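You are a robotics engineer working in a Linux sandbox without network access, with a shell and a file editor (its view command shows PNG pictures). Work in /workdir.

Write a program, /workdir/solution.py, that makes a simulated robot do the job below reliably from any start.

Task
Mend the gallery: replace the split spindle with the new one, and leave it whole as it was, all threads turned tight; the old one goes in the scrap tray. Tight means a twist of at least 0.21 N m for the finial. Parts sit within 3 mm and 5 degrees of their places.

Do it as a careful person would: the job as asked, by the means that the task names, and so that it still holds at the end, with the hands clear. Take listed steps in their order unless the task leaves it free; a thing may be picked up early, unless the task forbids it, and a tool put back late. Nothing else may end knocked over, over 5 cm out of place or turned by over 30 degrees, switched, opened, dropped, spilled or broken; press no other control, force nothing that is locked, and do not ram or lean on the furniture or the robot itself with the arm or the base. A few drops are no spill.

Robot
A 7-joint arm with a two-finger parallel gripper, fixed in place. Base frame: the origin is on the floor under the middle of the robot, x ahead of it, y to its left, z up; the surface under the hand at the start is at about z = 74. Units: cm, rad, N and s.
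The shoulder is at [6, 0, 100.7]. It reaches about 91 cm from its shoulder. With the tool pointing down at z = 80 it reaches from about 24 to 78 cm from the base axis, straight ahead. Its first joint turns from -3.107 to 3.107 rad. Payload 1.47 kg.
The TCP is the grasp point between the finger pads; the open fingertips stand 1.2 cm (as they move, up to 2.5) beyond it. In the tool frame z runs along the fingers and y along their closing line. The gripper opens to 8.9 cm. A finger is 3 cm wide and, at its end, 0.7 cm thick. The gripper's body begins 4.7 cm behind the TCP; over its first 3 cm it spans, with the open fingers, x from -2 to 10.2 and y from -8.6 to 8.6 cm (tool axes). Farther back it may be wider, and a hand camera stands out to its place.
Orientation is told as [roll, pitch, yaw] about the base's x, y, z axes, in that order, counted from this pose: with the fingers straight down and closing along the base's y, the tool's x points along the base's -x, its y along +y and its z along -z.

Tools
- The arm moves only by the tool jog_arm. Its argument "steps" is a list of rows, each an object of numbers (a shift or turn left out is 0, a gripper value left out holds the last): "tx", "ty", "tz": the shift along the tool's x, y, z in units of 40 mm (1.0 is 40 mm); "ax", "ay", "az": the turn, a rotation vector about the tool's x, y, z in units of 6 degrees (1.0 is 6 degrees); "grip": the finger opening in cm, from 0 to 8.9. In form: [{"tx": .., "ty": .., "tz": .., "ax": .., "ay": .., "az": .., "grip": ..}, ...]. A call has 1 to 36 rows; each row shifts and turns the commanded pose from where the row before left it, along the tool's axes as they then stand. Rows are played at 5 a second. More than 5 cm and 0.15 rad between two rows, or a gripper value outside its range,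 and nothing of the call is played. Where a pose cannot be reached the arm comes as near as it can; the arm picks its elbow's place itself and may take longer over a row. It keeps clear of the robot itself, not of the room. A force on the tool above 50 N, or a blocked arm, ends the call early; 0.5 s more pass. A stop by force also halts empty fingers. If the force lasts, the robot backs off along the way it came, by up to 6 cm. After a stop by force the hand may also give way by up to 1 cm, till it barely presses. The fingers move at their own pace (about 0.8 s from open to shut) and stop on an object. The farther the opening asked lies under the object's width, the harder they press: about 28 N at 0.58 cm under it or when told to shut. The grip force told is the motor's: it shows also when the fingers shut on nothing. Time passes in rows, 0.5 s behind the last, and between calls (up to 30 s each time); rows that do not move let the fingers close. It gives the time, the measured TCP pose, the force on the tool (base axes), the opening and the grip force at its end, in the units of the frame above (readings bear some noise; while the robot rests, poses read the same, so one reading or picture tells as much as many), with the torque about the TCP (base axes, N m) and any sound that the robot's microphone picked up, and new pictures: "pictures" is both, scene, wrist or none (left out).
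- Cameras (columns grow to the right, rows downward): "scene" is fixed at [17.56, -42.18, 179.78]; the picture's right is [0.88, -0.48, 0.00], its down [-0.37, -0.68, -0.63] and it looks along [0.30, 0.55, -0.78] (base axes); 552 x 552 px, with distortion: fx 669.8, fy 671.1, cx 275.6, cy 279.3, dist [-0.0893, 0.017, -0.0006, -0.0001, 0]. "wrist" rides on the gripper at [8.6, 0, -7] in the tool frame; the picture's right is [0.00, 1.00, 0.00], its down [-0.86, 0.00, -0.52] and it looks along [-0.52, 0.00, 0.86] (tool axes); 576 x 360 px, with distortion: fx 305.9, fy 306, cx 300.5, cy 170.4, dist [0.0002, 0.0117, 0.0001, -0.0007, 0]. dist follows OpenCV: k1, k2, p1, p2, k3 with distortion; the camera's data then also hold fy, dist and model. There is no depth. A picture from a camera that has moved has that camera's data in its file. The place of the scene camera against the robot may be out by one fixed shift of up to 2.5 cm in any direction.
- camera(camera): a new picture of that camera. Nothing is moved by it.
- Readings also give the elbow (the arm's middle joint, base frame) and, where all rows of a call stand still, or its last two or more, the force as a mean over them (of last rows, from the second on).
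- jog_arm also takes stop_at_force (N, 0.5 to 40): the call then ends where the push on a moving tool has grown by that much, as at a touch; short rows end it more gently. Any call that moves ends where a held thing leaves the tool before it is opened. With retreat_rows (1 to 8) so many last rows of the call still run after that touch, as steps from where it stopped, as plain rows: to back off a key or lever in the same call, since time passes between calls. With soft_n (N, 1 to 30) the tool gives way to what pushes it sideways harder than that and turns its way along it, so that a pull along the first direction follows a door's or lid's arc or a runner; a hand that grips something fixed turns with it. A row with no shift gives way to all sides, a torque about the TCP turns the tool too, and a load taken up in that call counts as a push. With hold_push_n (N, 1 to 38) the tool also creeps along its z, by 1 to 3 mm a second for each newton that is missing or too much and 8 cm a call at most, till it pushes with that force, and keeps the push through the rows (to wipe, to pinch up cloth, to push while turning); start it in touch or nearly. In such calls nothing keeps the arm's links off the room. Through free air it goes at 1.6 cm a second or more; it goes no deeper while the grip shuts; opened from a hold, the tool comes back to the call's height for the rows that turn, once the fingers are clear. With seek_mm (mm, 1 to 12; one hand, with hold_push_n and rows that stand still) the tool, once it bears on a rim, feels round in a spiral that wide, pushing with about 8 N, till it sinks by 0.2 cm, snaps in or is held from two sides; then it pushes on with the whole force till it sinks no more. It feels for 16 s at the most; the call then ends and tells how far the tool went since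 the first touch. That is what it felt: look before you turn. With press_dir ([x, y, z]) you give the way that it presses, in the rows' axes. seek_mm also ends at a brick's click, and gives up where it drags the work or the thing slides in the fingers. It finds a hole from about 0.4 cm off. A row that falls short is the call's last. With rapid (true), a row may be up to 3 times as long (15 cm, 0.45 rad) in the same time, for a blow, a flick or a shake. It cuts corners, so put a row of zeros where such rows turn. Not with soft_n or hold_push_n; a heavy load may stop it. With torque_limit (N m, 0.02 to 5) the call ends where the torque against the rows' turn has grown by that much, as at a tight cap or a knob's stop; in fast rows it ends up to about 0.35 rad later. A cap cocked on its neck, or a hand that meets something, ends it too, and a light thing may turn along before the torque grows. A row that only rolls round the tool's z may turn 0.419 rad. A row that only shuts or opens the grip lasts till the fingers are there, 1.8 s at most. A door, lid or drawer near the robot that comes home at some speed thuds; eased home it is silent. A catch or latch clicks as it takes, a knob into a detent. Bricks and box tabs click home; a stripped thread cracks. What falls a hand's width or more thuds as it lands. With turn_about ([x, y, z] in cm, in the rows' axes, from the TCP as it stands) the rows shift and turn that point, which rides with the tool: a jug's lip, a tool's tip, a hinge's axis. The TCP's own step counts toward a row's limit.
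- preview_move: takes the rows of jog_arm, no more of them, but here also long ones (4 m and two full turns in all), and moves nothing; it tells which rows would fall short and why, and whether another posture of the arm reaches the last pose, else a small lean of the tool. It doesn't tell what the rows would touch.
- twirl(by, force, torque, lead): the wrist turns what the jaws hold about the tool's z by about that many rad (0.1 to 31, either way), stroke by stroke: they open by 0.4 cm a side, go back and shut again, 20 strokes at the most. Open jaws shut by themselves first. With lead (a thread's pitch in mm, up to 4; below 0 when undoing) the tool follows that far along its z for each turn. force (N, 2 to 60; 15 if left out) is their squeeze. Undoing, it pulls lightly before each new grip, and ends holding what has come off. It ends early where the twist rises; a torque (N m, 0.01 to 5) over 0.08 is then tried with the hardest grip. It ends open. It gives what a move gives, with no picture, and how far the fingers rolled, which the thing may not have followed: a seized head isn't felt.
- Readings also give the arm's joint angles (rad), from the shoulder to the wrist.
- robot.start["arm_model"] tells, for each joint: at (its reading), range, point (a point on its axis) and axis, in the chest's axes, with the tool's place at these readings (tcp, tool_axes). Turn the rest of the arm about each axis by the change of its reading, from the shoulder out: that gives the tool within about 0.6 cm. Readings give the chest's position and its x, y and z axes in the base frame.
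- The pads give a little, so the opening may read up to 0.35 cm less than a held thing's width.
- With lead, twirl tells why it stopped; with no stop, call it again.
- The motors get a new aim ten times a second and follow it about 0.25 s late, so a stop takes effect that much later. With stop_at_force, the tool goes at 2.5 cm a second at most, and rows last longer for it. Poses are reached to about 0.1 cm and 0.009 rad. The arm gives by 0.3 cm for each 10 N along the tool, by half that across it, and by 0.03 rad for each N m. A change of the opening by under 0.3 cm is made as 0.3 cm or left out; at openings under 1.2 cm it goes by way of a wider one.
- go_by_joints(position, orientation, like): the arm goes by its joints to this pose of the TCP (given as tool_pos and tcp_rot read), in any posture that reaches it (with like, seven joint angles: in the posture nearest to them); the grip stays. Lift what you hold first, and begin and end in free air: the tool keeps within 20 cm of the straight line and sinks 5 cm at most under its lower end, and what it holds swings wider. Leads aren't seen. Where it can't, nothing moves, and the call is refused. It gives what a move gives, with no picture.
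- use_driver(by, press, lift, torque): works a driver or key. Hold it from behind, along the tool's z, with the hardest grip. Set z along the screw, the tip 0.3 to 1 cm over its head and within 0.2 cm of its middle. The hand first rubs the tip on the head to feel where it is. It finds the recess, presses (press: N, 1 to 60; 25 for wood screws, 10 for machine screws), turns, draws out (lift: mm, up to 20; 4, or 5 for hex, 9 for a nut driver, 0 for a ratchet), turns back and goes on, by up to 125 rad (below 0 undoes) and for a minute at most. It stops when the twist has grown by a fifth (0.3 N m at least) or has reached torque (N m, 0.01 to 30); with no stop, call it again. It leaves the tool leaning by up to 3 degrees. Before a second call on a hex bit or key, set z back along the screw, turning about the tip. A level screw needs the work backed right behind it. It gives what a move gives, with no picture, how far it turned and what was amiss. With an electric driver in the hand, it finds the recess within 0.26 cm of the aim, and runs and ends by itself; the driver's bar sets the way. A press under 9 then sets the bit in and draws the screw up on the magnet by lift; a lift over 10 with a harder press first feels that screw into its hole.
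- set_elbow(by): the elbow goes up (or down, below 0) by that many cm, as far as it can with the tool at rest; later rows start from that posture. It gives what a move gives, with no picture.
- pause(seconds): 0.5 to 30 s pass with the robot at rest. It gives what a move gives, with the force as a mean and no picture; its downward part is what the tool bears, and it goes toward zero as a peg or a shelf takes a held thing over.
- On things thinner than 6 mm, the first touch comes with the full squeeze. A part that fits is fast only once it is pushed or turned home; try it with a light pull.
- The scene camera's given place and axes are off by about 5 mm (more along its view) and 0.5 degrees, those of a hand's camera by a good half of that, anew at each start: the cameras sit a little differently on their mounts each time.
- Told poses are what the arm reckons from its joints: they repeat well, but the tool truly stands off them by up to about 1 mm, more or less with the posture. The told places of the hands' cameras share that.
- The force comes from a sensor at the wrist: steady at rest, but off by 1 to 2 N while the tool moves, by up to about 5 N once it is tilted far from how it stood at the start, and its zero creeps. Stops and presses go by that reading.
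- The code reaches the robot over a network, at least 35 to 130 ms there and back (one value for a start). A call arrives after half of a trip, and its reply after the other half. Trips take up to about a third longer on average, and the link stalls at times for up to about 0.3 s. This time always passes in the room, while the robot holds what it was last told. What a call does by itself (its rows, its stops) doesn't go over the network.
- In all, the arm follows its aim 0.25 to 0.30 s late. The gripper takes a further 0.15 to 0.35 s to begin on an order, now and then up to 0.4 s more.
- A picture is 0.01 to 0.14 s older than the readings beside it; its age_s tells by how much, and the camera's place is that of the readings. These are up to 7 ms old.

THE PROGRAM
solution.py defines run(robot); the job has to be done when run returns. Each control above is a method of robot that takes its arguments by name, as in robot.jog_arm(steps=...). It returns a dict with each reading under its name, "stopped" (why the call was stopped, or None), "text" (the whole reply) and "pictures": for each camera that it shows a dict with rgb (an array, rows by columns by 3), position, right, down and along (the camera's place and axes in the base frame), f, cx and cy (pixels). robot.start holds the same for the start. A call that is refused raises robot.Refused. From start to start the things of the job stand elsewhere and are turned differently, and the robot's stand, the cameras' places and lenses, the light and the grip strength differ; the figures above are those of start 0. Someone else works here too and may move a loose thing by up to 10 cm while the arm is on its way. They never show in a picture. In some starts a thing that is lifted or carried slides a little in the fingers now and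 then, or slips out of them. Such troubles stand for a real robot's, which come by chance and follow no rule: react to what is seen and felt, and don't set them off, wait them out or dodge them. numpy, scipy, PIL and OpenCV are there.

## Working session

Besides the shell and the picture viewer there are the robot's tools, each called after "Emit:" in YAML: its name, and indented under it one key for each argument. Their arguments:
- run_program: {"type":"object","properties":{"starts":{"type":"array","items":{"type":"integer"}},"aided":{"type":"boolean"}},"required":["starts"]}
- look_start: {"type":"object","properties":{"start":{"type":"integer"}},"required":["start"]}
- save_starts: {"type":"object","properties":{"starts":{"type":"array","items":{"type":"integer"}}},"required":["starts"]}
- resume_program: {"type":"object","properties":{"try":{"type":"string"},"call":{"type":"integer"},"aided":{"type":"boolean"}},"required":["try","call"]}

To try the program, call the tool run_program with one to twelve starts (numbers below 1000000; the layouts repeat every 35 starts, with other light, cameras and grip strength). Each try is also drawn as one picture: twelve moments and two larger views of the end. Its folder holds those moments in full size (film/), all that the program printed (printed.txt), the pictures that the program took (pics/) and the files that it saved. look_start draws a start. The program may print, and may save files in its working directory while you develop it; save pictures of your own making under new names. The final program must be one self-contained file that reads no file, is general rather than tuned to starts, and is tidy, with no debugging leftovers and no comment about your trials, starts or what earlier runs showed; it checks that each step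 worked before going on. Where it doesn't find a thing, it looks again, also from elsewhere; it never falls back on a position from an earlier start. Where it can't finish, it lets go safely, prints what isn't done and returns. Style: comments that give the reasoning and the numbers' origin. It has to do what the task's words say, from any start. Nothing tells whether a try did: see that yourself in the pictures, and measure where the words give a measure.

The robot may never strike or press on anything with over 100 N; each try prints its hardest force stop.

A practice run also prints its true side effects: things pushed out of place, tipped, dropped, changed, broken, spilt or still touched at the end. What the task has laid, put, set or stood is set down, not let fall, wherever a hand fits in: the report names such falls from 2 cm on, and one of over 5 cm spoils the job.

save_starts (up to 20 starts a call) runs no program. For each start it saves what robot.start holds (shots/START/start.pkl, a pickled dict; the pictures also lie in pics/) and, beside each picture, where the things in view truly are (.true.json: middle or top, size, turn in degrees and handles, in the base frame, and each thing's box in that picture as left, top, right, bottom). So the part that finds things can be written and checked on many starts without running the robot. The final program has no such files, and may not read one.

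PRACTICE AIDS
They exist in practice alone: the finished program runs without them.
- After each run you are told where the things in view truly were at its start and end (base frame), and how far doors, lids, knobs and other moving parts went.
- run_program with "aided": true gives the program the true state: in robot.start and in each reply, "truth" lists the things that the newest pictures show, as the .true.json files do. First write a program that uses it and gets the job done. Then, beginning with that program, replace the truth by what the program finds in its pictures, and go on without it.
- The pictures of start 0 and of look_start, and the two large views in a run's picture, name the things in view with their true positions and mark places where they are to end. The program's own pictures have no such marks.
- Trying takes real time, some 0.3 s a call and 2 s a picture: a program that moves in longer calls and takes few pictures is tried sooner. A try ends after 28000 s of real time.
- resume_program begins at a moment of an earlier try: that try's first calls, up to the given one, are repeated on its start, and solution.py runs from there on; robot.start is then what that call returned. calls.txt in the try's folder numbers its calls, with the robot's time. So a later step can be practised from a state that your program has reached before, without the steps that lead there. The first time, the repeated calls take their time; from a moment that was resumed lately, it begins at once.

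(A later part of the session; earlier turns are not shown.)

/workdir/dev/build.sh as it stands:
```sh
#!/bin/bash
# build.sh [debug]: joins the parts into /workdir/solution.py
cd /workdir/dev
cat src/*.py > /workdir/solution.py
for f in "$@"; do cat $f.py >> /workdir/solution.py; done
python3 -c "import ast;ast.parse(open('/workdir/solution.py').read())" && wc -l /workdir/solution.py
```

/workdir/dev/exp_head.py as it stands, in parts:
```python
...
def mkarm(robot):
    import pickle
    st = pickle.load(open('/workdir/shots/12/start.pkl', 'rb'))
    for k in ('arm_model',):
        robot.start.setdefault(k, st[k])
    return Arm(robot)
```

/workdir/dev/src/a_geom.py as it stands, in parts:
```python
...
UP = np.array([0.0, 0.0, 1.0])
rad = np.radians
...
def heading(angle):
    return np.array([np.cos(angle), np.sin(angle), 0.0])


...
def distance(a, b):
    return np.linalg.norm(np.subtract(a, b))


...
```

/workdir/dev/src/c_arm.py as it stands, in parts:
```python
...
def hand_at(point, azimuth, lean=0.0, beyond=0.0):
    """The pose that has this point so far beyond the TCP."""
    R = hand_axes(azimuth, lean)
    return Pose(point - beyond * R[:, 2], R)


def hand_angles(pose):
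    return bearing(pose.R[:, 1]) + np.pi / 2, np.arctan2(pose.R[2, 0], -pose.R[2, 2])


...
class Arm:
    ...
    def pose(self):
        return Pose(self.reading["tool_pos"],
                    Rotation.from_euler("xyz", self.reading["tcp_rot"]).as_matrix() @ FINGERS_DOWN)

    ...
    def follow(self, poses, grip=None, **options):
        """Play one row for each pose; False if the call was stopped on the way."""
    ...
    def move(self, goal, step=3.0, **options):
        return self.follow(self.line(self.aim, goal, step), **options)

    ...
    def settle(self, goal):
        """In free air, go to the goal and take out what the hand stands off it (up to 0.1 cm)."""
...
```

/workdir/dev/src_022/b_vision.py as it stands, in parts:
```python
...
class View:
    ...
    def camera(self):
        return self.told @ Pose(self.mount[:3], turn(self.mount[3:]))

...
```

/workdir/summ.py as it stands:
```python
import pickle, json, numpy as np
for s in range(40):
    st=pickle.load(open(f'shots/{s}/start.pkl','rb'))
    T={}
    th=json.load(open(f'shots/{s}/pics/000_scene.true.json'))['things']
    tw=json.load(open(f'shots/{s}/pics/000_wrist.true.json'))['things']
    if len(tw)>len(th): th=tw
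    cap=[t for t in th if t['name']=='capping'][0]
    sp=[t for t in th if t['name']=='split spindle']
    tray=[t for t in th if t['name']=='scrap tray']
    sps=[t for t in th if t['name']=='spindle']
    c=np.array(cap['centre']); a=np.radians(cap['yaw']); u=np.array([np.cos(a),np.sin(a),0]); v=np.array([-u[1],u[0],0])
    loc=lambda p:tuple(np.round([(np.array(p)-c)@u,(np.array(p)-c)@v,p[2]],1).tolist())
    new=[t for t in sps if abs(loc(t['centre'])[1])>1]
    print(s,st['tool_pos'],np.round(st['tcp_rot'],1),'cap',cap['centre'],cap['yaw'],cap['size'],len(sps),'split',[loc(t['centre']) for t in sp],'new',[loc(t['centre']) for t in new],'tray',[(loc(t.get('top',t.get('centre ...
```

Emit:
run_program:
  starts: [6,11,13,20,22,24,25,26,27,28,29,30]
  aided: true

```text
start 6: the program ran to its end; ended at 874 s after 465 calls; force stops 0; side effects: none; picture: runs/027_start6/film.png
truly, at the start (base frame, cm): spindle middle [53.0, 46.0, 78.5], turned -90.0 degrees; spindle middle [53.0, 41.0, 78.5], turned -90.0 degrees; spindle middle [53.0, 36.0, 78.5], turned -90.0 degrees; spindle middle [62.6, 56.3, 78.7], turned -75.0 degrees; spindle middle [53.0, 26.0, 78.5], turned -90.0 degrees; top rail middle [53.0, 36.0, 82.0], turned -90.0 degrees; capping middle [53.0, 36.0, 83.2], turned -90.0 degrees; finial middle [53.0, 51.0, 85.7], turned -90.0 degrees; finial middle [53.0, 21.0, 85.7], turned -90.0 degrees; split spindle middle [53.0, 31.0, 78.5], turned -90.0 degrees; scrap tray top [57.0, 6.0, 74.4], turned -90.0 degrees; scrap tray middle [57.0, 6.0, 75.7], turned -90.0 degrees
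truly, at the end (base frame, cm): spindle middle [53.0, 46.0, 78.5], turned -90.0 degrees; spindle middle [53.0, 41.0, 78.5], turned -90.0 degrees; spindle middle [53.0, 36.0, 78.5], turned -90.0 degrees; spindle middle [53.0, 31.0, 78.5], turned -121.0 degrees; spindle middle [53.0, 26.0, 78.5], turned -90.0 degrees; top rail middle [52.9, 36.0, 82.0], turned -90.0 degrees; capping middle [52.9, 35.9, 83.2], turned -90.0 degrees; finial middle [53.0, 51.0, 85.7], turned 22.0 degrees; finial middle [53.0, 21.0, 85.7], turned 24.0 degrees; split spindle middle [55.2, 6.0, 75.3], turned -91.0 degrees; scrap tray top [57.1, 6.0, 74.4], turned -90.0 degrees; spindle block middle [62.6, 56.3, 75.2], turned -70.0 degrees; scrap tray middle [57.1, 6.0, 75.7], turned -90.0 degrees
TEXT 168 333.400 ['out of reach, approached as far as the arm can: row 11 (row 11: the arm is stretched; short by 3.3 cm and 0.052 rad)']
TEXT 169 334.200 ['out of reach, approached as far as the arm can: row 1 (row 1: the arm is stretched; short by 1.6 cm and 0.0 rad)']
TEXT 331 609.400 ['out of reach, approached as far as the arm can: row 3 (row 3: joint 1 at its end (1 is at the shoulder); short by 0.6 cm and 0.087 rad)']
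TEXT 332 611.000 ['out of reach, approached as far as the arm can: row 5 (row 5: joint 1 at its end (1 is at the shoulder); short by 0.8 cm and 0.0 rad)']
TEXT 345 652.100 ['the tool went since the first touch: [0.0, 0.0, -0.03]']
TEXT 350 677.000 ['the tool went since the first touch: [0.04, -0.63, -0.02]']
Mishap: the finial is not seen in its place.
Mishap: the finial is not seen in its place.
Mishap: the finial is not seen in its place.
Mishap: the finial is not seen in its place.
Mishap: the finial is not seen in its place.
Mishap: the finial is not seen in its place.
Mishap: the finial is not seen in its place.
Not done, as the finial is not seen in its place: see the gallery whole.

start 11: the program ran to its end; ended at 1215 s after 762 calls; force stops 0; side effects: none; picture: runs/027_start11/film.png
truly, at the start (base frame, cm): spindle middle [48.0, 46.0, 78.5], turned -90.0 degrees; spindle middle [48.0, 41.0, 78.5], turned -90.0 degrees; spindle middle [48.0, 36.0, 78.5], turned -90.0 degrees; spindle middle [57.6, 64.0, 78.7], turned -96.0 degrees; spindle middle [48.0, 26.0, 78.5], turned -90.0 degrees; top rail middle [48.0, 36.0, 82.0], turned -90.0 degrees; capping middle [48.0, 36.0, 83.2], turned -90.0 degrees; finial middle [48.0, 51.0, 85.7], turned -90.0 degrees; finial middle [48.0, 21.0, 85.7], turned -90.0 degrees; split spindle middle [48.0, 31.0, 78.5], turned -90.0 degrees; scrap tray top [52.0, 6.0, 74.4], turned -90.0 degrees; scrap tray middle [52.0, 6.0, 75.7], turned -90.0 degrees
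truly, at the end (base frame, cm): spindle middle [48.0, 46.0, 78.5], turned -90.0 degrees; spindle middle [48.0, 41.0, 78.5], turned -90.0 degrees; spindle middle [48.0, 36.0, 78.5], turned -90.0 degrees; spindle middle [48.0, 31.0, 78.5], turned -154.0 degrees; spindle middle [48.0, 26.0, 78.5], turned -90.0 degrees; top rail middle [47.9, 36.0, 82.0], turned -90.0 degrees; capping middle [47.9, 36.1, 83.2], turned -90.0 degrees; finial middle [48.0, 51.0, 85.7], turned 25.0 degrees; finial middle [48.0, 21.0, 85.7], turned 5.0 degrees; split spindle middle [50.0, 5.1, 75.3], turned -95.0 degrees; scrap tray top [52.1, 6.0, 74.4], turned -90.0 degrees; scrap tray middle [52.1, 6.0, 75.7], turned -90.0 degrees; spindle block middle [57.6, 64.0, 75.2], turned -91.0 degrees
Mishap: the new spindle does not go into its socket.
Mishap: the new spindle jams in its socket.
TEXT 632 991.600 ['out of reach, approached as far as the arm can: row 3 (row 3: joint 1 at its end (1 is at the shoulder); short by 0.4 cm and 0.052 rad)']
Mishap: the finial is not seen in its place.
Mishap: the finial is not seen in its place.
Mishap: the finial is not seen in its place.
Mishap: the finial is not seen in its place.
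Mishap: the finial is not seen in its place.
Mishap: the finial is not seen in its place.
Mishap: the finial is not seen in its place.
Not done, as the finial is not seen in its place: see the gallery whole.

start 13: the program ran to its end; ended at 1109 s after 584 calls; force stops 0; side effects: none; picture: runs/027_start13/film.png
truly, at the start (base frame, cm): spindle middle [58.0, 46.0, 78.5], turned -90.0 degrees; spindle middle [58.0, 41.0, 78.5], turned -90.0 degrees; spindle middle [58.0, 36.0, 78.5], turned -90.0 degrees; spindle middle [46.8, 50.7, 78.7], turned -111.0 degrees; spindle middle [58.0, 26.0, 78.5], turned -90.0 degrees; top rail middle [58.0, 36.0, 82.0], turned -90.0 degrees; capping middle [58.0, 36.0, 83.2], turned -90.0 degrees; finial middle [58.0, 51.0, 85.7], turned -90.0 degrees; finial middle [58.0, 21.0, 85.7], turned -90.0 degrees; split spindle middle [58.0, 31.0, 78.5], turned -90.0 degrees; scrap tray top [62.0, 6.0, 74.4], turned -90.0 degrees; scrap tray middle [62.0, 6.0, 75.7], turned -90.0 degrees
truly, at the end (base frame, cm): spindle middle [58.0, 46.0, 78.5], turned -90.0 degrees; spindle middle [58.0, 41.0, 78.5], turned -90.0 degrees; spindle middle [58.0, 36.0, 78.5], turned -90.0 degrees; spindle middle [58.0, 31.0, 78.5], turned -164.0 degrees; spindle middle [58.0, 26.0, 78.5], turned -90.0 degrees; top rail middle [57.9, 36.0, 82.0], turned -90.0 degrees; capping middle [58.0, 36.0, 83.2], turned -90.0 degrees; finial middle [58.0, 51.0, 85.7], turned 19.0 degrees; finial middle [58.0, 21.0, 85.7], turned 26.0 degrees; split spindle middle [60.4, 6.0, 75.3], turned -90.0 degrees; scrap tray top [62.1, 6.0, 74.4], turned -90.0 degrees; spindle block middle [46.8, 50.7, 75.2], turned -106.0 degrees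; scrap tray middle [62.1, 6.0, 75.7], turned -90.0 degrees
Mishap: the finial is not seen in its place.
Mishap: the finial is not seen in its place.
Mishap: the finial is not seen in its place.
Mishap: the finial is not seen in its place.
Mishap: the finial is not seen in its place.
Mishap: the finial is not seen in its place.
Mishap: the finial is not seen in its place.
Not done, as the finial is not seen in its place: see the gallery whole.

start 20: the program ran to its end; ended at 827 s after 451 calls; force stops 0; side effects: none; picture: runs/027_start20/film.png
truly, at the start (base frame, cm): spindle middle [70.0, -19.1, 78.5], turned -135.0 degrees; spindle middle [66.5, -22.6, 78.5], turned -135.0 degrees; spindle middle [62.9, -26.2, 78.5], turned -135.0 degrees; spindle middle [87.1, -12.4, 78.7], turned -151.0 degrees; spindle middle [55.9, -33.2, 78.5], turned -135.0 degrees; top rail middle [62.9, -26.2, 82.0], turned -135.0 degrees; capping middle [62.9, -26.2, 83.2], turned -135.0 degrees; finial middle [73.5, -15.6, 85.7], turned -135.0 degrees; finial middle [52.3, -36.8, 85.7], turned -135.0 degrees; split spindle middle [59.4, -29.7, 78.5], turned -135.0 degrees; scrap tray top [44.5, -50.2, 74.4], turned -135.0 degrees
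truly, at the end (base frame, cm): spindle middle [70.0, -19.1, 78.5], turned -135.0 degrees; spindle middle [66.5, -22.6, 78.5], turned -135.0 degrees; spindle middle [62.9, -26.2, 78.5], turned -135.0 degrees; spindle middle [59.4, -29.7, 78.5], turned 173.0 degrees; spindle middle [55.9, -33.2, 78.5], turned -135.0 degrees; capping middle [62.9, -26.1, 83.2], turned -135.0 degrees; finial middle [73.5, -15.6, 85.7], turned 6.0 degrees; finial middle [52.3, -36.8, 85.7], turned 7.0 degrees; split spindle middle [43.6, -49.4, 75.3], turned -135.0 degrees; scrap tray top [44.6, -50.2, 74.4], turned -135.0 degrees; spindle block middle [87.1, -12.4, 75.2], turned -146.0 degrees; scrap tray middle [44.6, -50.2, 75.7], turned -135.0 degrees; leaflet middle [74.1, -52.5, 87.3], turned -140.0 degrees
Mishap: the finial is not seen in its place.
Mishap: the finial is not seen in its place.
Mishap: the finial is not seen in its place.
Mishap: the finial is not seen in its place.
Mishap: the finial is not seen in its place.
Mishap: the finial is not seen in its place.
Mishap: the finial is not seen in its place.
Not done, as the finial is not seen in its place: see the gallery whole.

start 22: the program ran to its end; ended at 1126 s after 560 calls; force stops 0; side effects: none; picture: runs/027_start22/film.png
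truly, at the start (base frame, cm): spindle middle [73.5, -1.4, 78.5], turned -135.0 degrees; spindle middle [70.0, -4.9, 78.5], turned -135.0 degrees; spindle middle [66.5, -8.5, 78.5], turned -135.0 degrees; spindle middle [71.0, 11.1, 78.7], turned -150.0 degrees; spindle middle [59.4, -15.5, 78.5], turned -135.0 degrees; top rail middle [66.5, -8.5, 82.0], turned -135.0 degrees; capping middle [66.5, -8.5, 83.2], turned -135.0 degrees; finial middle [77.1, 2.1, 85.7], turned -135.0 degrees; finial middle [55.9, -19.1, 85.7], turned -135.0 degrees; split spindle middle [62.9, -12.0, 78.5], turned -135.0 degrees; scrap tray top [48.1, -32.5, 74.4], turned -135.0 degrees
truly, at the end (base frame, cm): spindle middle [73.6, -1.4, 78.5], turned -135.0 degrees; spindle middle [70.0, -4.9, 78.5], turned -135.0 degrees; spindle middle [66.5, -8.5, 78.5], turned -135.0 degrees; spindle middle [63.0, -12.0, 78.5], turned 156.0 degrees; spindle middle [59.4, -15.5, 78.5], turned -135.0 degrees; capping middle [66.5, -8.5, 83.2], turned -135.0 degrees; finial middle [77.1, 2.1, 85.7], turned -38.0 degrees; finial middle [55.9, -19.1, 85.7], turned -17.0 degrees; split spindle middle [46.8, -31.2, 75.3], turned -135.0 degrees; scrap tray top [48.1, -32.6, 74.4], turned -135.0 degrees; spindle block middle [71.0, 11.1, 75.2], turned -145.0 degrees; scrap tray middle [48.1, -32.6, 75.7], turned -135.0 degrees; leaflet middle [89.9, -26.3, 87.3], turned -122.0 degrees
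Mishap: the finial is not seen in its place.
Mishap: the finial is not seen in its place.
Mishap: the finial is not seen in its place.
Mishap: the finial is not seen in its place.
Mishap: the finial is not seen in its place.
Mishap: the finial is not seen in its place.
Mishap: the finial is not seen in its place.
Not done, as the finial is not seen in its place: see the gallery whole.

start 24: the program ran to its end; ended at 1090 s after 678 calls; force stops 0; side effects: none; picture: runs/027_start24/film.png
truly, at the start (base frame, cm): spindle middle [63.0, 41.0, 78.5], turned -90.0 degrees; spindle middle [63.0, 36.0, 78.5], turned -90.0 degrees; spindle middle [63.0, 31.0, 78.5], turned -90.0 degrees; spindle middle [71.4, 49.5, 78.7], turned -125.0 degrees; spindle middle [63.0, 21.0, 78.5], turned -90.0 degrees; top rail middle [63.0, 31.0, 82.0], turned -90.0 degrees; capping middle [63.0, 31.0, 83.2], turned -90.0 degrees; finial middle [63.0, 46.0, 85.7], turned -90.0 degrees; finial middle [63.0, 16.0, 85.7], turned -90.0 degrees; split spindle middle [63.0, 26.0, 78.5], turned -90.0 degrees; scrap tray top [67.0, 1.0, 74.4], turned -90.0 degrees
truly, at the end (base frame, cm): spindle middle [63.0, 41.0, 78.5], turned -90.0 degrees; spindle middle [63.0, 36.0, 78.5], turned -90.0 degrees; spindle middle [63.0, 31.0, 78.5], turned -90.0 degrees; spindle middle [50.3, 50.2, 74.9], turned -129.0 degrees; spindle middle [63.0, 21.0, 78.5], turned -90.0 degrees; top rail middle [53.0, 24.9, 74.6], turned -90.0 degrees; capping middle [44.9, 25.0, 74.6], turned -90.0 degrees; finial middle [49.2, 46.3, 75.9], turned -31.0 degrees; split spindle middle [65.4, 1.0, 75.3], turned -90.0 degrees; spindle block middle [71.4, 49.5, 75.2], turned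 -120.0 degrees
Mishap: the new spindle does not go into its socket.
Mishap: the new spindle has to be gripped another way.
Mishap: something lies where the new spindle was to be put down.
Mishap: something lies where the new spindle was to be put down.
Mishap: something lies where the new spindle was to be put down.
Mishap: the fingers met something over the new spindle.
Mishap: the hand cannot get at the new spindle.
Not done, as the hand cannot get at the new spindle: fit the new spindle; put on the top rail; put on the capping; screw on the first finial; screw on the second finial; see the gallery whole.

start 25: the program ran to its end; ended at 1138 s after 606 calls; force stops 0; side effects: none; picture: runs/027_start25/film.png
truly, at the start (base frame, cm): spindle middle [58.0, 46.0, 78.5], turned -90.0 degrees; spindle middle [58.0, 41.0, 78.5], turned -90.0 degrees; spindle middle [58.0, 36.0, 78.5], turned -90.0 degrees; spindle middle [43.9, 51.6, 78.7], turned -61.0 degrees; spindle middle [58.0, 26.0, 78.5], turned -90.0 degrees; top rail middle [58.0, 36.0, 82.0], turned -90.0 degrees; capping middle [58.0, 36.0, 83.2], turned -90.0 degrees; finial middle [58.0, 51.0, 85.7], turned -90.0 degrees; finial middle [58.0, 21.0, 85.7], turned -90.0 degrees; split spindle middle [58.0, 31.0, 78.5], turned -90.0 degrees; scrap tray top [62.0, 6.0, 74.4], turned -90.0 degrees; scrap tray middle [62.0, 6.0, 75.7], turned -90.0 degrees
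truly, at the end (base frame, cm): spindle middle [58.0, 46.0, 78.5], turned -90.0 degrees; spindle middle [58.0, 41.0, 78.5], turned -90.0 degrees; spindle middle [58.0, 36.0, 78.5], turned -90.0 degrees; spindle middle [58.0, 31.0, 78.5], turned -115.0 degrees; spindle middle [58.0, 26.0, 78.5], turned -90.0 degrees; top rail middle [58.1, 36.0, 82.0], turned -90.0 degrees; capping middle [58.1, 36.0, 83.2], turned -90.0 degrees; finial middle [58.0, 51.0, 85.7], turned 5.0 degrees; finial middle [58.0, 21.0, 85.7], turned 27.0 degrees; split spindle middle [60.3, 6.0, 75.3], turned -90.0 degrees; scrap tray top [62.1, 6.0, 74.4], turned -90.0 degrees; spindle block middle [43.9, 51.6, 75.2], turned -56.0 degrees; scrap tray middle [62.1, 6.0, 75.7], turned -90.0 degrees
TEXT 161 374.800 ['stopped in row 9: the held thing left the tool; the commanded pose is now the measured one']
Mishap: the capping has slipped out of the fingers.
Mishap: the fingers met something over the top rail.
TEXT 425 788.100 ['out of reach, approached as far as the arm can: row 10 (row 10: joint 1 at its end (1 is at the shoulder); short by 1.5 cm and 0.035 rad)']
TEXT 426 789.100 ['out of reach, approached as far as the arm can: row 2 (row 2: joint 1 at its end (1 is at the shoulder); short by 2.3 cm and 0.0 rad)']
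Mishap: the finial is not seen in its place.
Mishap: the finial is not seen in its place.
Mishap: the finial is not seen in its place.
Mishap: the finial is not seen in its place.
Mishap: the finial is not seen in its place.
Mishap: the finial is not seen in its place.
Mishap: the finial is not seen in its place.
Not done, as the finial is not seen in its place: see the gallery whole.

start 26: the program ran to its end; ended at 733 s after 414 calls; force stops 0; side effects: none; picture: runs/027_start26/film.png
truly, at the start (base frame, cm): spindle middle [48.0, 46.0, 78.5], turned -90.0 degrees; spindle middle [48.0, 41.0, 78.5], turned -90.0 degrees; spindle middle [48.0, 36.0, 78.5], turned -90.0 degrees; spindle middle [36.2, 52.1, 78.7], turned -68.0 degrees; spindle middle [48.0, 26.0, 78.5], turned -90.0 degrees; top rail middle [48.0, 36.0, 82.0], turned -90.0 degrees; capping middle [48.0, 36.0, 83.2], turned -90.0 degrees; finial middle [48.0, 51.0, 85.7], turned -90.0 degrees; finial middle [48.0, 21.0, 85.7], turned -90.0 degrees; split spindle middle [48.0, 31.0, 78.5], turned -90.0 degrees; scrap tray top [52.0, 6.0, 74.4], turned -90.0 degrees; scrap tray middle [52.0, 6.0, 75.7], turned -90.0 degrees
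truly, at the end (base frame, cm): spindle middle [48.0, 46.0, 78.5], turned -90.0 degrees; capping middle [48.0, 36.0, 83.2], turned -90.0 degrees; finial middle [40.2, 66.2, 75.9], turned -91.0 degrees; spindle block middle [36.2, 52.1, 75.2], turned -63.0 degrees
TEXT 206 393.100 ['stopped in row 4: the held thing left the tool; the commanded pose is now the measured one']
Mishap: the top rail has slipped out of the fingers.
TEXT 339 628.400 ['out of reach, approached as far as the arm can: row 13 (row 13: joint 1 at its end (1 is at the shoulder); short by 2.7 cm and 0.105 rad)']
Mishap: the hand cannot get at the finial.
Mishap: the hand cannot get at the finial.
Mishap: the hand cannot get at the finial.
Mishap: the hand cannot get at the finial.
Mishap: the hand cannot get at the finial.
Mishap: the hand cannot get at the finial.
Mishap: the hand cannot get at the finial.
Not done, as the hand cannot get at the finial: screw on the second finial; see the gallery whole.

start 27: the program ran to its end; ended at 1099 s after 530 calls; force stops 0; side effects: none; picture: runs/027_start27/film.png
truly, at the start (base frame, cm): spindle middle [58.0, 46.0, 78.5], turned -90.0 degrees; spindle middle [58.0, 41.0, 78.5], turned -90.0 degrees; spindle middle [58.0, 36.0, 78.5], turned -90.0 degrees; spindle middle [50.4, 61.1, 78.7], turned -98.0 degrees; spindle middle [58.0, 26.0, 78.5], turned -90.0 degrees; top rail middle [58.0, 36.0, 82.0], turned -90.0 degrees; capping middle [58.0, 36.0, 83.2], turned -90.0 degrees; finial middle [58.0, 51.0, 85.7], turned -90.0 degrees; finial middle [58.0, 21.0, 85.7], turned -90.0 degrees; split spindle middle [58.0, 31.0, 78.5], turned -90.0 degrees; scrap tray top [62.0, 6.0, 74.4], turned -90.0 degrees
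truly, at the end (base frame, cm): spindle middle [58.0, 46.0, 78.5], turned -90.0 degrees; spindle middle [58.0, 41.0, 78.5], turned -90.0 degrees; spindle middle [58.0, 36.0, 78.5], turned -90.0 degrees; spindle middle [58.0, 31.0, 78.5], turned -152.0 degrees; spindle middle [58.0, 26.0, 78.5], turned -90.0 degrees; top rail middle [58.0, 36.1, 82.0], turned -90.0 degrees; capping middle [58.0, 36.1, 83.2], turned -90.0 degrees; finial middle [58.0, 51.0, 85.7], turned -103.0 degrees; finial middle [58.0, 21.0, 85.7], turned 11.0 degrees; split spindle middle [60.3, 5.9, 75.3], turned -90.0 degrees; scrap tray top [62.0, 6.0, 74.4], turned -90.0 degrees; spindle block middle [50.4, 61.1, 75.2], turned -93.0 degrees; scrap tray middle [62.0, 6.0, 75.7], turned -90.0 degrees; leaflet middle [86.2, 38.7, 87.3], turned -74.0 degrees
TEXT 379 770.800 ['the tool went since the first touch: [0.01, -0.01, -0.08]']
Mishap: the finial is not seen in its place.
Mishap: the finial is not seen in its place.
Mishap: the finial is not seen in its place.
Mishap: the finial is not seen in its place.
Mishap: the finial is not seen in its place.
Mishap: the finial is not seen in its place.
Mishap: the finial is not seen in its place.
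Not done, as the finial is not seen in its place: see the gallery whole.

start 28: the program ran to its end; ended at 663 s after 358 calls; force stops 0; side effects: none; picture: runs/027_start28/film.png
truly, at the start (base frame, cm): spindle middle [68.0, 31.0, 78.5], turned -90.0 degrees; spindle middle [68.0, 26.0, 78.5], turned -90.0 degrees; spindle middle [68.0, 21.0, 78.5], turned -90.0 degrees; spindle middle [63.8, 47.8, 78.7], turned -100.0 degrees; spindle middle [68.0, 11.0, 78.5], turned -90.0 degrees; top rail middle [68.0, 21.0, 82.0], turned -90.0 degrees; capping middle [68.0, 21.0, 83.2], turned -90.0 degrees; finial middle [68.0, 36.0, 85.7], turned -90.0 degrees; finial middle [68.0, 6.0, 85.7], turned -90.0 degrees; split spindle middle [68.0, 16.0, 78.5], turned -90.0 degrees; scrap tray top [72.0, -9.0, 74.4], turned -90.0 degrees
truly, at the end (base frame, cm): spindle middle [68.0, 31.0, 78.5], turned -90.0 degrees; spindle middle [68.0, 26.0, 78.5], turned -90.0 degrees; spindle middle [68.0, 21.0, 78.5], turned -90.0 degrees; spindle middle [68.0, 16.0, 78.5], turned -139.0 degrees; spindle middle [68.0, 11.0, 78.5], turned -90.0 degrees; top rail middle [60.7, 20.4, 74.6], turned -91.0 degrees; capping middle [50.0, 15.1, 74.6], turned -90.0 degrees; finial middle [56.1, 38.1, 75.9], turned -36.0 degrees; finial middle [56.9, -8.0, 75.9], turned -115.0 degrees; split spindle middle [70.3, -9.0, 75.3], turned -90.0 degrees; scrap tray top [72.1, -9.0, 74.4], turned -90.0 degrees; spindle block middle [63.8, 47.8, 75.2], turned -95.0 degrees; scrap tray middle [72.1, -9.0, 75.7], turned -90.0 degrees; leaflet middle [96.4, 21.6, 87.3], turned -109.0 degrees
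Mishap: the fingers met something over the top rail.
Mishap: the hand cannot get at the top rail.
Mishap: the hand cannot get at the top rail.
Mishap: the hand cannot get at the top rail.
Mishap: the hand cannot get at the top rail.
Mishap: the hand cannot get at the top rail.
Mishap: the hand cannot get at the top rail.
Not done, as the hand cannot get at the top rail: put on the top rail; put on the capping; screw on the first finial; screw on the second finial; see the gallery whole.

start 29: the program ran to its end; ended at 564 s after 318 calls; force stops 0; side effects: none; picture: runs/027_start29/film.png
truly, at the start (base frame, cm): spindle middle [58.0, 41.0, 78.5], turned -90.0 degrees; spindle middle [58.0, 36.0, 78.5], turned -90.0 degrees; spindle middle [58.0, 31.0, 78.5], turned -90.0 degrees; spindle middle [46.0, 50.6, 78.7], turned -85.0 degrees; spindle middle [58.0, 21.0, 78.5], turned -90.0 degrees; top rail middle [58.0, 31.0, 82.0], turned -90.0 degrees; capping middle [58.0, 31.0, 83.2], turned -90.0 degrees; finial middle [58.0, 46.0, 85.7], turned -90.0 degrees; finial middle [58.0, 16.0, 85.7], turned -90.0 degrees; split spindle middle [58.0, 26.0, 78.5], turned -90.0 degrees; scrap tray top [62.0, 1.0, 74.4], turned -90.0 degrees; scrap tray middle [62.0, 1.0, 75.7], turned -90.0 degrees
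truly, at the end (base frame, cm): spindle middle [58.0, 41.0, 78.5], turned -90.0 degrees; spindle middle [58.0, 36.0, 78.5], turned -90.0 degrees; spindle middle [58.0, 31.0, 78.5], turned -90.0 degrees; spindle middle [58.0, 26.0, 78.5], turned -136.0 degrees; spindle middle [58.0, 21.0, 78.5], turned -90.0 degrees; top rail middle [50.4, 29.9, 74.6], turned -91.0 degrees; capping middle [39.9, 25.1, 74.6], turned -90.0 degrees; finial middle [43.9, 59.8, 75.9], turned -86.0 degrees; finial middle [46.9, 1.9, 75.9], turned -115.0 degrees; split spindle middle [60.4, 1.0, 75.3], turned -90.0 degrees; scrap tray top [62.0, 1.0, 74.4], turned -90.0 degrees; spindle block middle [46.0, 50.6, 75.2], turned -80.0 degrees; scrap tray middle [62.0, 1.0, 75.7], turned -90.0 degrees; leaflet middle [88.0, 28.2, 87.3], turned -96.0 degrees
Mishap: the fingers met something over the top rail.
Mishap: the hand cannot get at the top rail.
Mishap: the hand cannot get at the top rail.
Mishap: the hand cannot get at the top rail.
Mishap: the hand cannot get at the top rail.
Mishap: the hand cannot get at the top rail.
Mishap: the hand cannot get at the top rail.
Not done, as the hand cannot get at the top rail: put on the top rail; put on the capping; screw on the first finial; screw on the second finial; see the gallery whole.

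start 30: the program ran to its end; ended at 825 s after 455 calls; force stops 0; side effects: none; picture: runs/027_start30/film.png
truly, at the start (base frame, cm): spindle middle [58.0, 36.0, 78.5], turned -90.0 degrees; spindle middle [58.0, 31.0, 78.5], turned -90.0 degrees; spindle middle [58.0, 26.0, 78.5], turned -90.0 degrees; spindle middle [63.8, 51.3, 78.7], turned -71.0 degrees; spindle middle [58.0, 16.0, 78.5], turned -90.0 degrees; top rail middle [58.0, 26.0, 82.0], turned -90.0 degrees; capping middle [58.0, 26.0, 83.2], turned -90.0 degrees; finial middle [58.0, 41.0, 85.7], turned -90.0 degrees; finial middle [58.0, 11.0, 85.7], turned -90.0 degrees; split spindle middle [58.0, 21.0, 78.5], turned -90.0 degrees; scrap tray top [62.0, -4.0, 74.4], turned -90.0 degrees
truly, at the end (base frame, cm): spindle middle [58.0, 36.0, 78.5], turned -90.0 degrees; spindle middle [58.0, 31.0, 78.5], turned -90.0 degrees; spindle middle [58.0, 26.0, 78.5], turned -90.0 degrees; spindle middle [58.0, 21.0, 78.5], turned -103.0 degrees; spindle middle [58.0, 16.0, 78.5], turned -90.0 degrees; top rail middle [57.9, 26.0, 82.0], turned -90.0 degrees; capping middle [58.0, 26.0, 83.2], turned -90.0 degrees; finial middle [58.0, 41.0, 85.7], turned 27.0 degrees; finial middle [58.0, 11.0, 85.7], turned 31.0 degrees; split spindle middle [60.6, -4.0, 75.3], turned -91.0 degrees; scrap tray top [62.1, -4.0, 74.4], turned -90.0 degrees; spindle block middle [63.8, 51.4, 75.2], turned -66.0 degrees; scrap tray middle [62.1, -4.0, 75.7], turned -90.0 degrees; leaflet middle [84.4, 17.5, 87.3], turned -91.0 degrees
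Mishap: the new spindle jams in its socket.
Mishap: the finial is not seen in its place.
Mishap: the finial is not seen in its place.
Mishap: the finial is not seen in its place.
Mishap: the finial is not seen in its place.
Mishap: the finial is not seen in its place.
Mishap: the finial is not seen in its place.
Mishap: the finial is not seen in its place.
Not done, as the finial is not seen in its place: see the gallery whole.
```

```bash
cd /workdir; python3 dev/summ.py 027 | grep -v "not seen in its place\|cannot get at\|TEXT"; head -1 runs/027_start6/log.txt
```

```text
start6 
start11 0.06 fit:s0.06 1.62 1.61 1.59 1.61 1.35 1.61 1.60 1.59 1.61 1.61 1.61 1.61 1.58 1.63 1.61 1.58 1.57 1.60 1.60 1.59 1.59 1.59 1.59 1.60 1.59 1.58 1.58 1.60 1.61 1.58 1.57 1.59 1.57 
    MISHAP 416 621.600 the new spindle does not go into its socket [49.07 30.64 85.74] -0.01 fit:s-0.01 1.57 1.58 0.29 
    MISHAP 461 697.400 the new spindle jams in its socket [45.84 30.87 87.49] -0.02 fit:s-0.02 0.01 0.08 put:s0.08 -0.09 0.09 put:s0.09 -0.10 seek(0.1,0.2,-0.7) T0.34@-0.02/7>5 
start13 -0.01 fit:s-0.01 0.00 0.11 put:s0.11 -0.11 0.14 put:s0.14 -0.20 seek(0.0,0.0,-0.0) T0.28@-0.01/27>26 seek(-0.2,-0.0,-0.7) T0.27@0.01/25>19 
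start20 -0.02 fit:s-0.02 0.03 0.10 put:s0.10 -0.10 0.09 put:s0.09 -0.12 seek(0.0,0.0,-0.0) T0.30@0.02/7>7 seek(-0.1,0.2,-0.7) T0.31@0.02/7>6 
start22 -0.02 fit:s-0.02 0.03 0.09 put:s0.09 -0.11 0.12 put:s0.12 -0.09 seek(0.0,0.0,0.0) T0.29@-0.01/-16>-17 seek(0.1,0.0,-0.5) T0.28@-0.01/-34>-38 
start24 0.00 fit:s0.00 1.45 1.60 1.58 1.60 1.38 1.54 1.51 1.59 1.59 1.60 1.59 1.59 1.61 1.61 1.59 1.58 1.59 1.58 1.60 1.58 1.60 1.61 1.59 1.59 1.60 1.60 1.58 1.60 1.58 1.61 1.59 1.59 1.58 
    MISHAP 454 727.500 the new spindle does not go into its socket [64.14 25.86 85.89] 
    MISHAP 474 765.000 the new spindle has to be gripped another way [44.91 59.08 79.41] 
    SPOT finial [53.66  1.78 75.95] err [ 1.66 -0.12  0.05] yaw -0.800 (-114.0, 0) agree 1.000 
    SPOT finial [73.61 61.47 75.37] err [22.61 13.47 -0.53] yaw 38.400 (-33.0, 0) agree 0.821 
    SPOT finial [78.24 65.62 75.37] err [27.24 17.62 -0.53] yaw 41.300 (-33.0, 0) agree 0.938 
    SPOT finial [82.6  70.04 75.37] err [31.6  22.04 -0.53] yaw -136.500 (-33.0, 0) agree 1.000 
    SPOT finial [82.57 70.   75.37] err [31.57 22.   -0.53] yaw -136.600 (-33.0, 0) agree 1.000 
    MISHAP 521 840.700 something lies where the new spindle was to be put down [52.49 49.69 82.43] 
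    SPOT finial [55.21  1.55 75.95] err [ 3.21 -0.35  0.05] yaw -0.900 (-114.0, 0) agree 1.000 
    SPOT finial [93.72 80.4  75.37] err [42.82 32.4  -0.53] yaw -57.500 (-33.0, 0) agree 0.941 
    SPOT finial [93.66 80.32 75.37] err [42.76 32.32 -0.53] yaw -57.900 (-33.0, 0) agree 0.895 
    MISHAP 546 887.300 something lies where the new spindle was to be put down [52.53 49.66 82.44] 
    SPOT finial [53.07  9.76 75.37] err [ 1.07  7.86 -0.53] yaw 88.000 (-114.0, 0) agree 0.846 
    SPOT finial [53.7   1.73 75.95] err [ 1.7  -0.17  0.05] yaw -0.800 (-114.0, 0) agree 0.929 
    SPOT finial [73.35 61.29 75.37] err [22.55 13.39 -0.53] yaw -134.200 (-33.0, 0) agree 0.926 
    SPOT finial [77.84 65.38 75.95] err [27.04 17.48  0.05] yaw 2.200 (-33.0, 0) agree 0.939 
    SPOT finial [82.99 70.18 75.95] err [32.19 22.28  0.05] yaw 1.600 (-33.0, 0) agree 0.900 
    SPOT finial [82.93 70.15 75.95] err [32.13 22.25  0.05] yaw 2.900 (-33.0, 0) agree 0.903 
    MISHAP 585 948.800 something lies where the new spindle was to be put down [52.52 49.7  82.52] 
    SPOT finial [52.87  9.97 75.37] err [ 0.87  8.07 -0.53] yaw 85.800 (-114.0, 0) agree 0.840 
    SPOT finial [53.21 10.03 75.37] err [ 1.21  8.13 -0.53] yaw 94.700 (-114.0, 0) agree 0.808 
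    SPOT finial [53.67  1.8  75.95] err [ 1.67 -0.1   0.05] yaw -0.300 (-114.0, 0) agree 1.000 
    SPOT finial [91.33 78.33 75.37] err [41.53 31.53 -0.53] yaw -46.100 (-29.0, 0) agree 0.810 
    SPOT finial [91.28 78.25 75.37] err [41.48 31.45 -0.53] yaw -45.500 (-29.0, 0) agree 0.842 
    MISHAP 640 1036.100 the fingers met something over the new spindle [51.82 48.96 82.33] 
start25 
    MISHAP 162 375.600 the capping has slipped out of the fingers [58.12 35.86 88.46] 0.03 fit:s0.03 -0.01 
    MISHAP 257 522.800 the fingers met something over the top rail [48.02 28.88 82.15] 0.08 put:s0.08 -0.12 
    [HAND put_on/sound #303 capping 0.12 -0.03 0.48 tilt 0/0] 0.56 put:s0.56 -0.09 seek(0.0,0.0,0.0) T0.26@-0.01/28>27 
start26 
    [HAND remove/park #63 finial 0.01 -0.06 -0.41 tilt 0/0] 0.09 fit:s0.09 0.02 
    [HAND put_on/sound #206 top 0.10 0.08 10.78 tilt 0/0] 
    MISHAP 206 393.100 the top rail has slipped out of the fingers [36.96 28.87 87.38] 0.10 put:s0.10 -0.11 0.52 put:s0.52 -0.09 seek(0.0,0.0,-0.0) T0.30@-0.01/34>29 
start27 0.00 fit:s0.00 0.02 0.04 put:s0.04 -0.09 0.08 put:s0.08 -0.08 
    [HAND screw_on/lift #310 finial 0.10 0.03 -0.20 tilt 6/1] seek(-0.2,0.1,-0.0) T0.33@-0.05/15>11 
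    [HAND screw_on/lift #384 finial -0.02 0.02 -0.37 tilt 24/1] seek(-0.1,0.4,-0.7) 
    [HAND screw_on/lift #386 finial 0.82 0.11 -0.04 tilt 24/0] T0.29@-0.30/-73>-103 
start28 
    [HAND scrap/lift #198 split -0.12 -0.01 0.05 tilt 57/60] 0.02 fit:s0.02 0.01 
    MISHAP 246 518.200 the fingers met something over the top rail [57.83 14.98 82.11] 
start29 -0.05 fit:s-0.05 0.02 
    MISHAP 206 410.100 the fingers met something over the top rail [47.98 24.86 82.1 ] 
start30 -0.01 fit:s-0.01 0.76 
    MISHAP 193 369.000 the new spindle jams in its socket [57.79 20.91 87.52] 0.02 fit:s0.02 -0.01 0.12 put:s0.12 -0.10 0.08 put:s0.08 -0.13 seek(0.1,-0.0,-0.7) T0.30@-0.04/35>31 seek(0.1,0.1,-0.7) T0.30@-0.05/33>27 
CWD /workdir/runs/027_start6
```

```bash
cd /workdir/runs; for s in 11 24 30; do echo == $s; grep -h "GALLERY\|SPOT spindle block\|GRIPPED new\|HAND.*new\|SOUND" 027_start$s/log.txt | head -12 | cut -c1-150;  sed -n '/> fit_spare/,$p' 027_start$s/log.txt | grep -B1 "^SINK" | grep -v "^--" | cut -c1-110 | sed 's/jog_arm.*} //' | sed 's/ F .*//' | paste - - | head -10; done; sed -n '/MISHAP 454/,/MISHAP 521/p' 027_start24/log.txt | grep -v "jog_arm" | cut -c1-330 | head -50
```

```text
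== 11
SPOT spindle block [57.41 63.78 75.14] err [-0.19 -0.22 -0.06] yaw -1.100 (-91.0, 0) agree 1.000
SPOT spindle block not seen
SPOT spindle block [57.46 63.91 75.14] err [-0.14 -0.09 -0.06] yaw -1.100 (-91.0, 0) agree 0.942
GALLERY [47.86 35.87 73.94] -90.030 mount [ 0.16 -0.15  0.37] [0.08 0.22 0.24]
SPOT spindle block [57.45 63.96 75.14] err [-0.15 -0.04 -0.06] yaw -1.200 (-91.0, 0) agree 1.000
SPOT spindle block [57.46 63.98 75.14] err [-0.14 -0.02 -0.06] yaw -1.100 (-91.0, 0) agree 1.000
GRIPPED new spindle 30 ([57.6, 64.0, 78.7], -96.0, 0)
HAND 182 365.100 new spindle off [0.08 0.07 0.03] tilt 0 1
SOUND 0.060
GRIPPED new spindle 52 ([35.4, 62.5, 74.9], 72.0, 92)
HAND 436 660.000 new spindle off [-0.05  0.13 -0.1 ] tilt 92 90
HAND 437 667.800 new spindle off [0.18 0.08 0.01] tilt 2 0
  #184 373.900 [47.81, 30.15, 82.85]	SINK 0.060 ([47.9, 30.2, 80.1], -147.0, 0)
  #191 381.300 [47.92, 30.76, 82.87]	SINK 1.620 ([48.0, 30.8, 80.1], -147.0, 0)
  #197 388.000 [47.68, 30.86, 82.86]	SINK 1.610 ([47.8, 30.9, 80.1], -147.0, 0)
  #204 395.300 [48.16, 30.87, 82.84]	SINK 1.590 ([48.3, 30.9, 80.1], -147.0, 0)
  #211 402.800 [47.85, 30.76, 82.86]	SINK 1.610 ([47.9, 30.8, 80.1], -147.0, 0)
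  #218 410.400 [47.82, 31.01, 82.6]	SINK 1.350 ([47.9, 31.0, 79.9], -148.0, 1)
  #225 417.900 [47.97, 30.7, 82.86]	SINK 1.610 ([48.1, 30.7, 80.1], -148.0, 0)
  #232 425.100 [47.98, 31.18, 82.85]	SINK 1.600 ([48.1, 31.2, 80.1], -147.0, 1)
  #239 432.400 [47.51, 30.86, 82.84]	SINK 1.590 ([47.6, 30.9, 80.1], -148.0, 0)
  #246 439.700 [48.43, 30.83, 82.86]	SINK 1.610 ([48.5, 30.9, 80.1], -148.0, 0)
== 24
SPOT spindle block [71.24 49.59 75.2 ] err [-0.16  0.09  0.  ] yaw 60.300 (-120.0, 0) agree 0.964
SPOT spindle block not seen
SPOT spindle block [71.28 49.66 75.2 ] err [-0.12  0.16  0.  ] yaw 60.200 (-120.0, 0) agree 0.954
GALLERY [62.97 31.07 74.  ] -89.800 mount [-0.02  0.16 -0.32] [-0.04  0.39 -0.23]
SPOT spindle block [71.33 49.63 75.2 ] err [-0.07  0.13  0.  ] yaw 60.400 (-120.0, 0) agree 1.000
SPOT spindle block [71.32 49.62 75.2 ] err [-0.08  0.12  0.  ] yaw 60.400 (-120.0, 0) agree 0.959
GRIPPED new spindle 30 ([71.3, 49.6, 78.7], -125.0, 0)
HAND 219 472.500 new spindle off [0.06 0.09 0.01] tilt 0 0
SOUND 0.000
GRIPPED new spindle -85 ([46.7, 57.7, 74.9], 62.0, 91)
HAND 474 765.000 new spindle off [ 0.19 -0.02  0.08] tilt 91 90
HAND 491 792.000 new spindle off [-0.02  0.1   0.04] tilt 117 116
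  #221 480.700 [62.93, 25.3, 82.92]	SINK 0.000 ([63.0, 25.2, 80.1], -162.0, 0)
  #228 488.100 [63.02, 26.04, 82.77]	SINK 1.450 ([63.1, 26.0, 80.0], -162.0, 0)
  #235 495.700 [62.7, 26.07, 82.92]	SINK 1.600 ([62.7, 26.0, 80.1], -161.0, 1)
  #242 503.000 [63.2, 26.16, 82.9]	SINK 1.580 ([63.2, 26.1, 80.1], -162.0, 1)
  #249 510.400 [62.9, 25.87, 82.92]	SINK 1.600 ([63.0, 25.8, 80.1], -162.0, 1)
  #256 517.800 [62.86, 26.17, 82.7]	SINK 1.380 ([62.9, 26.1, 79.9], -162.0, 1)
  #263 525.100 [63.04, 25.94, 82.86]	SINK 1.540 ([63.1, 25.9, 80.0], -161.0, 0)
  #270 532.600 [63.03, 26.16, 82.83]	SINK 1.510 ([63.1, 26.1, 80.0], -161.0, 0)
  #277 540.000 [62.48, 26.11, 82.91]	SINK 1.590 ([62.5, 26.0, 80.1], -161.0, 1)
  #284 547.300 [63.38, 26.08, 82.91]	SINK 1.590 ([63.5, 26.0, 80.1], -161.0, 1)
== 30
SPOT spindle block [63.68 51.19 75.16] err [-0.12 -0.11 -0.04] yaw 24.200 (-66.0, 0) agree 0.947
SPOT spindle block not seen
SPOT spindle block [63.72 51.31 75.16] err [-0.08  0.01 -0.04] yaw 24.300 (-66.0, 0) agree 1.000
GALLERY [57.88 25.93 73.96] -90.080 mount [-0.09  0.26  0.13] [ 0.16 -0.04  0.25]
SPOT spindle block [63.68 51.36 75.16] err [-0.12  0.06 -0.04] yaw 24.300 (-66.0, 0) agree 1.000
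SPOT spindle block [63.68 51.34 75.16] err [-0.12  0.04 -0.04] yaw 24.300 (-66.0, 0) agree 1.000
GRIPPED new spindle 18 ([63.8, 51.4, 78.7], -70.0, 0)
HAND 182 350.700 new spindle off [ 0.13  0.03 -0.03] tilt 0 1
SOUND -0.010
GRIPPED new spindle 0 ([58.0, 21.0, 78.5], -103.0, 0)
HAND 202 381.200 new spindle off [ 0.13 -0.04 -0.05] tilt 0 0
SOUND 0.020
  #184 359.100 [57.98, 20.08, 82.85]	SINK -0.010 ([58.1, 20.1, 80.1], -112.0, 1)
  #191 366.600 [57.86, 20.94, 82.01]	SINK 0.760 ([58.0, 20.9, 79.2], -112.0, 1)
  #204 386.200 [57.96, 20.14, 82.85]	SINK 0.020 ([58.1, 20.2, 80.1], -103.0, 0)
  #211 394.800 [57.88, 20.98, 81.24]	SINK -0.010 ([58.0, 21.0, 78.5], -103.0, 0)
  #229 422.600 [58.72, 25.89, 87.69]	SINK 0.120 ([58.8, 26.0, 85.7], -90.0, 0)
  #237 439.200 [57.87, 25.88, 83.99]	SINK -0.100 ([57.9, 26.0, 82.0], -90.0, 0)
  #256 469.500 [58.77, 25.93, 87.73]	SINK 0.080 ([58.8, 25.9, 85.7], -90.0, 0)
  #264 484.800 [57.94, 26.01, 85.2]	SINK -0.130 ([58.0, 26.0, 83.2], -90.0, 0)
  #283 515.900 [57.87, 10.99, 87.84]	SINK 0.120 ([57.8, 11.0, 87.0], 43.0, 0)
  #351 640.100 [57.89, 40.89, 87.76]	SINK 0.070 ([57.8, 40.9, 87.0], 40.0, 1)
MISHAP 454 727.500 the new spindle does not go into its socket [64.14 25.86 85.89]
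TRUTH [('spindle', [63.0, 41.0, 78.5], -90.0, 0), ('spindle', [63.0, 36.0, 78.5], -90.0, 0), ('spindle', [63.0, 31.0, 78.5], -90.0, 0), ('spindle', [64.2, 25.8, 83.1], -161.0, 0), ('spindle', [63.0, 21.0, 78.5], -90.0, 0), ('top rail', [53.0, 24.9, 74.6], -90.0, 0), ('capping', [44.9, 25.0, 74.6], -90.0, 0), ('finial', [51.0, 48
> park 454 727.500
> sink 456 736.000
SINK 0.002 ([47.9, 57.0, 77.4], -14.0, 36)
> let_go 457 738.600
> fit_spare 459 741.300
> take new spindle 459 741.300
> find new spindle 459 741.300
  #462 picture v012_e_pick_up_spindle_take_find_look_down_on
> spot new spindle 462 746.500
SPOT new spindle [46.67 57.78 74.9 ] err [-0.03  0.08  0.  ] yaw 143.800 (64.0, 92) agree 0.987
  #465 picture v013_fit_spare_pick_up_spindle_take_stays
> spot new spindle 465 752.100
SPOT new spindle [46.58 57.85 74.9 ] err [-0.12  0.15  0.  ] yaw 144.000 (64.0, 92) agree 0.963
GRIPPED new spindle -85 ([46.7, 57.7, 74.9], 62.0, 91)
> lift 473 762.900
HAND 474 765.000 new spindle off [ 0.19 -0.02  0.08] tilt 91 90
MISHAP 474 765.000 the new spindle has to be gripped another way [44.91 59.08 79.41]
TRUTH [('spindle', [63.0, 41.0, 78.5], -90.0, 0), ('spindle', [63.0, 36.0, 78.5], -90.0, 0), ('spindle', [63.0, 31.0, 78.5], -90.0, 0), ('spindle', [46.7, 57.8, 77.4], 62.0, 91), ('spindle', [63.0, 21.0, 78.5], -90.0, 0), ('top rail', [53.0, 24.9, 74.6], -90.0, 0), ('capping', [44.9, 25.0, 74.6], -90.0, 0), ('finial', [51.0, 48.
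> review 474 765.000
> find top rail 474 765.000
  #477 picture v014_review_find_look_down_on
> spot top rail 477 771.000
SPOT top rail [52.96 24.98 74.6 ] err [-0.04  0.08  0.  ] yaw -89.700 (-90.0, 0) agree 1.000
> find capping 477 771.000
  #480 picture v015_review_find_look_down_on
> spot capping 480 774.000
SPOT capping [44.9  24.97 74.6 ] err [-0.   -0.03  0.  ] yaw -89.900 (-90.0, 0) agree 0.989
> find finial 480 774.000
  #483 picture v016_review_find_look_down_on
> spot finial 483 778.700
SPOT finial [53.66  1.78 75.95] err [ 1.66 -0.12  0.05] yaw -0.800 (-114.0, 0) agree 1.000
> find finial 483 778.700
  #486 picture v017_review_find_look_down_on
> spot finial 486 784.700
SPOT finial not seen
  #489 picture v018_review_find
> spot finial 489 788.700
SPOT finial not seen
HAND 491 792.000 new spindle off [-0.02  0.1   0.04] tilt 117 116
  #492 picture v019_review_find
> spot finial 492 792.000
SPOT finial [50.91 48.13 75.95] err [-0.09  0.13  0.05] yaw -18.500 (-33.0, 0) agree 1.000
  #495 picture v020_review_find_look_down_on
> spot finial 495 796.400
SPOT finial not seen
  #498 picture v021_review_find
> spot finial 498 801.600
SPOT finial [50.92 48.13 75.95] err [-0.08  0.13  0.05] yaw -18.800 (-33.0, 0) agree 1.000
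```

```bash
cd /workdir/dev; cat > exp1.py <<'EOF'
def run(robot):
    arm = mkarm(robot); arm.opening = 0
    robot.camera(camera='wrist')
    def tr():
        t = min([t for t in arm.reading['truth'] if t['name'] == 'spindle'], key=lambda t: distance(t['centre'], arm.pose.p)); return t['centre'], t['tilt']
    az, lean = hand_angles(arm.pose); out = []
    for mode in ('wiggle', 'soft', 'circle'):
        for x, y in [(0, 0), (0, 0.15), (0, -0.15), (0.15, 0), (-0.15, 0.1), (0, 0.27), (0.1, -0.27), (0.27, 0), (-0.27, 0)]:
            p = hand_at(np.array([47.92 + x, 31.02 + y, 82.86]), az, lean)
            arm.settle(p + 0.4 * UP); t0 = tr()
            if mode == 'soft':
                arm.move(p + -2.0 * UP, step=0.08, stop_at_force=7, soft_n=1.5)
            else:
                angles = rad(np.arange(1, 33) * 45)
                ok = arm.follow([p + 0.17 * np.sin(a) * p.R[:, 1] + (mode == 'circle') * 0.17 * np.cos(a) * heading(az) + (0.05 - 0.025 * a) * UP for a in angles] + [p + -0.7 * UP], stop_at_force=7)
                sh = arm.pose.p - p.p
                if sh[2] < -0.4: arm.move(p + (sh[0], sh[1], -2.0), step=0.2, stop_at_force=6)
            print(mode, x, y, t0, '->', round(arm.pose.p[2] - 81.26, 2), tr(), np.degrees(hand_angles(arm.pose)).round(1))
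            arm.aim = hand_at(arm.pose.p, az, lean)
            if not arm.move(hand_at(np.r_[arm.pose.p[:2], 83.3], az, lean), step=0.3, stop_at_force=10): print('stuck'); return
EOF
./build.sh exp_head exp1
```

```text
1341 /workdir/solution.py
```

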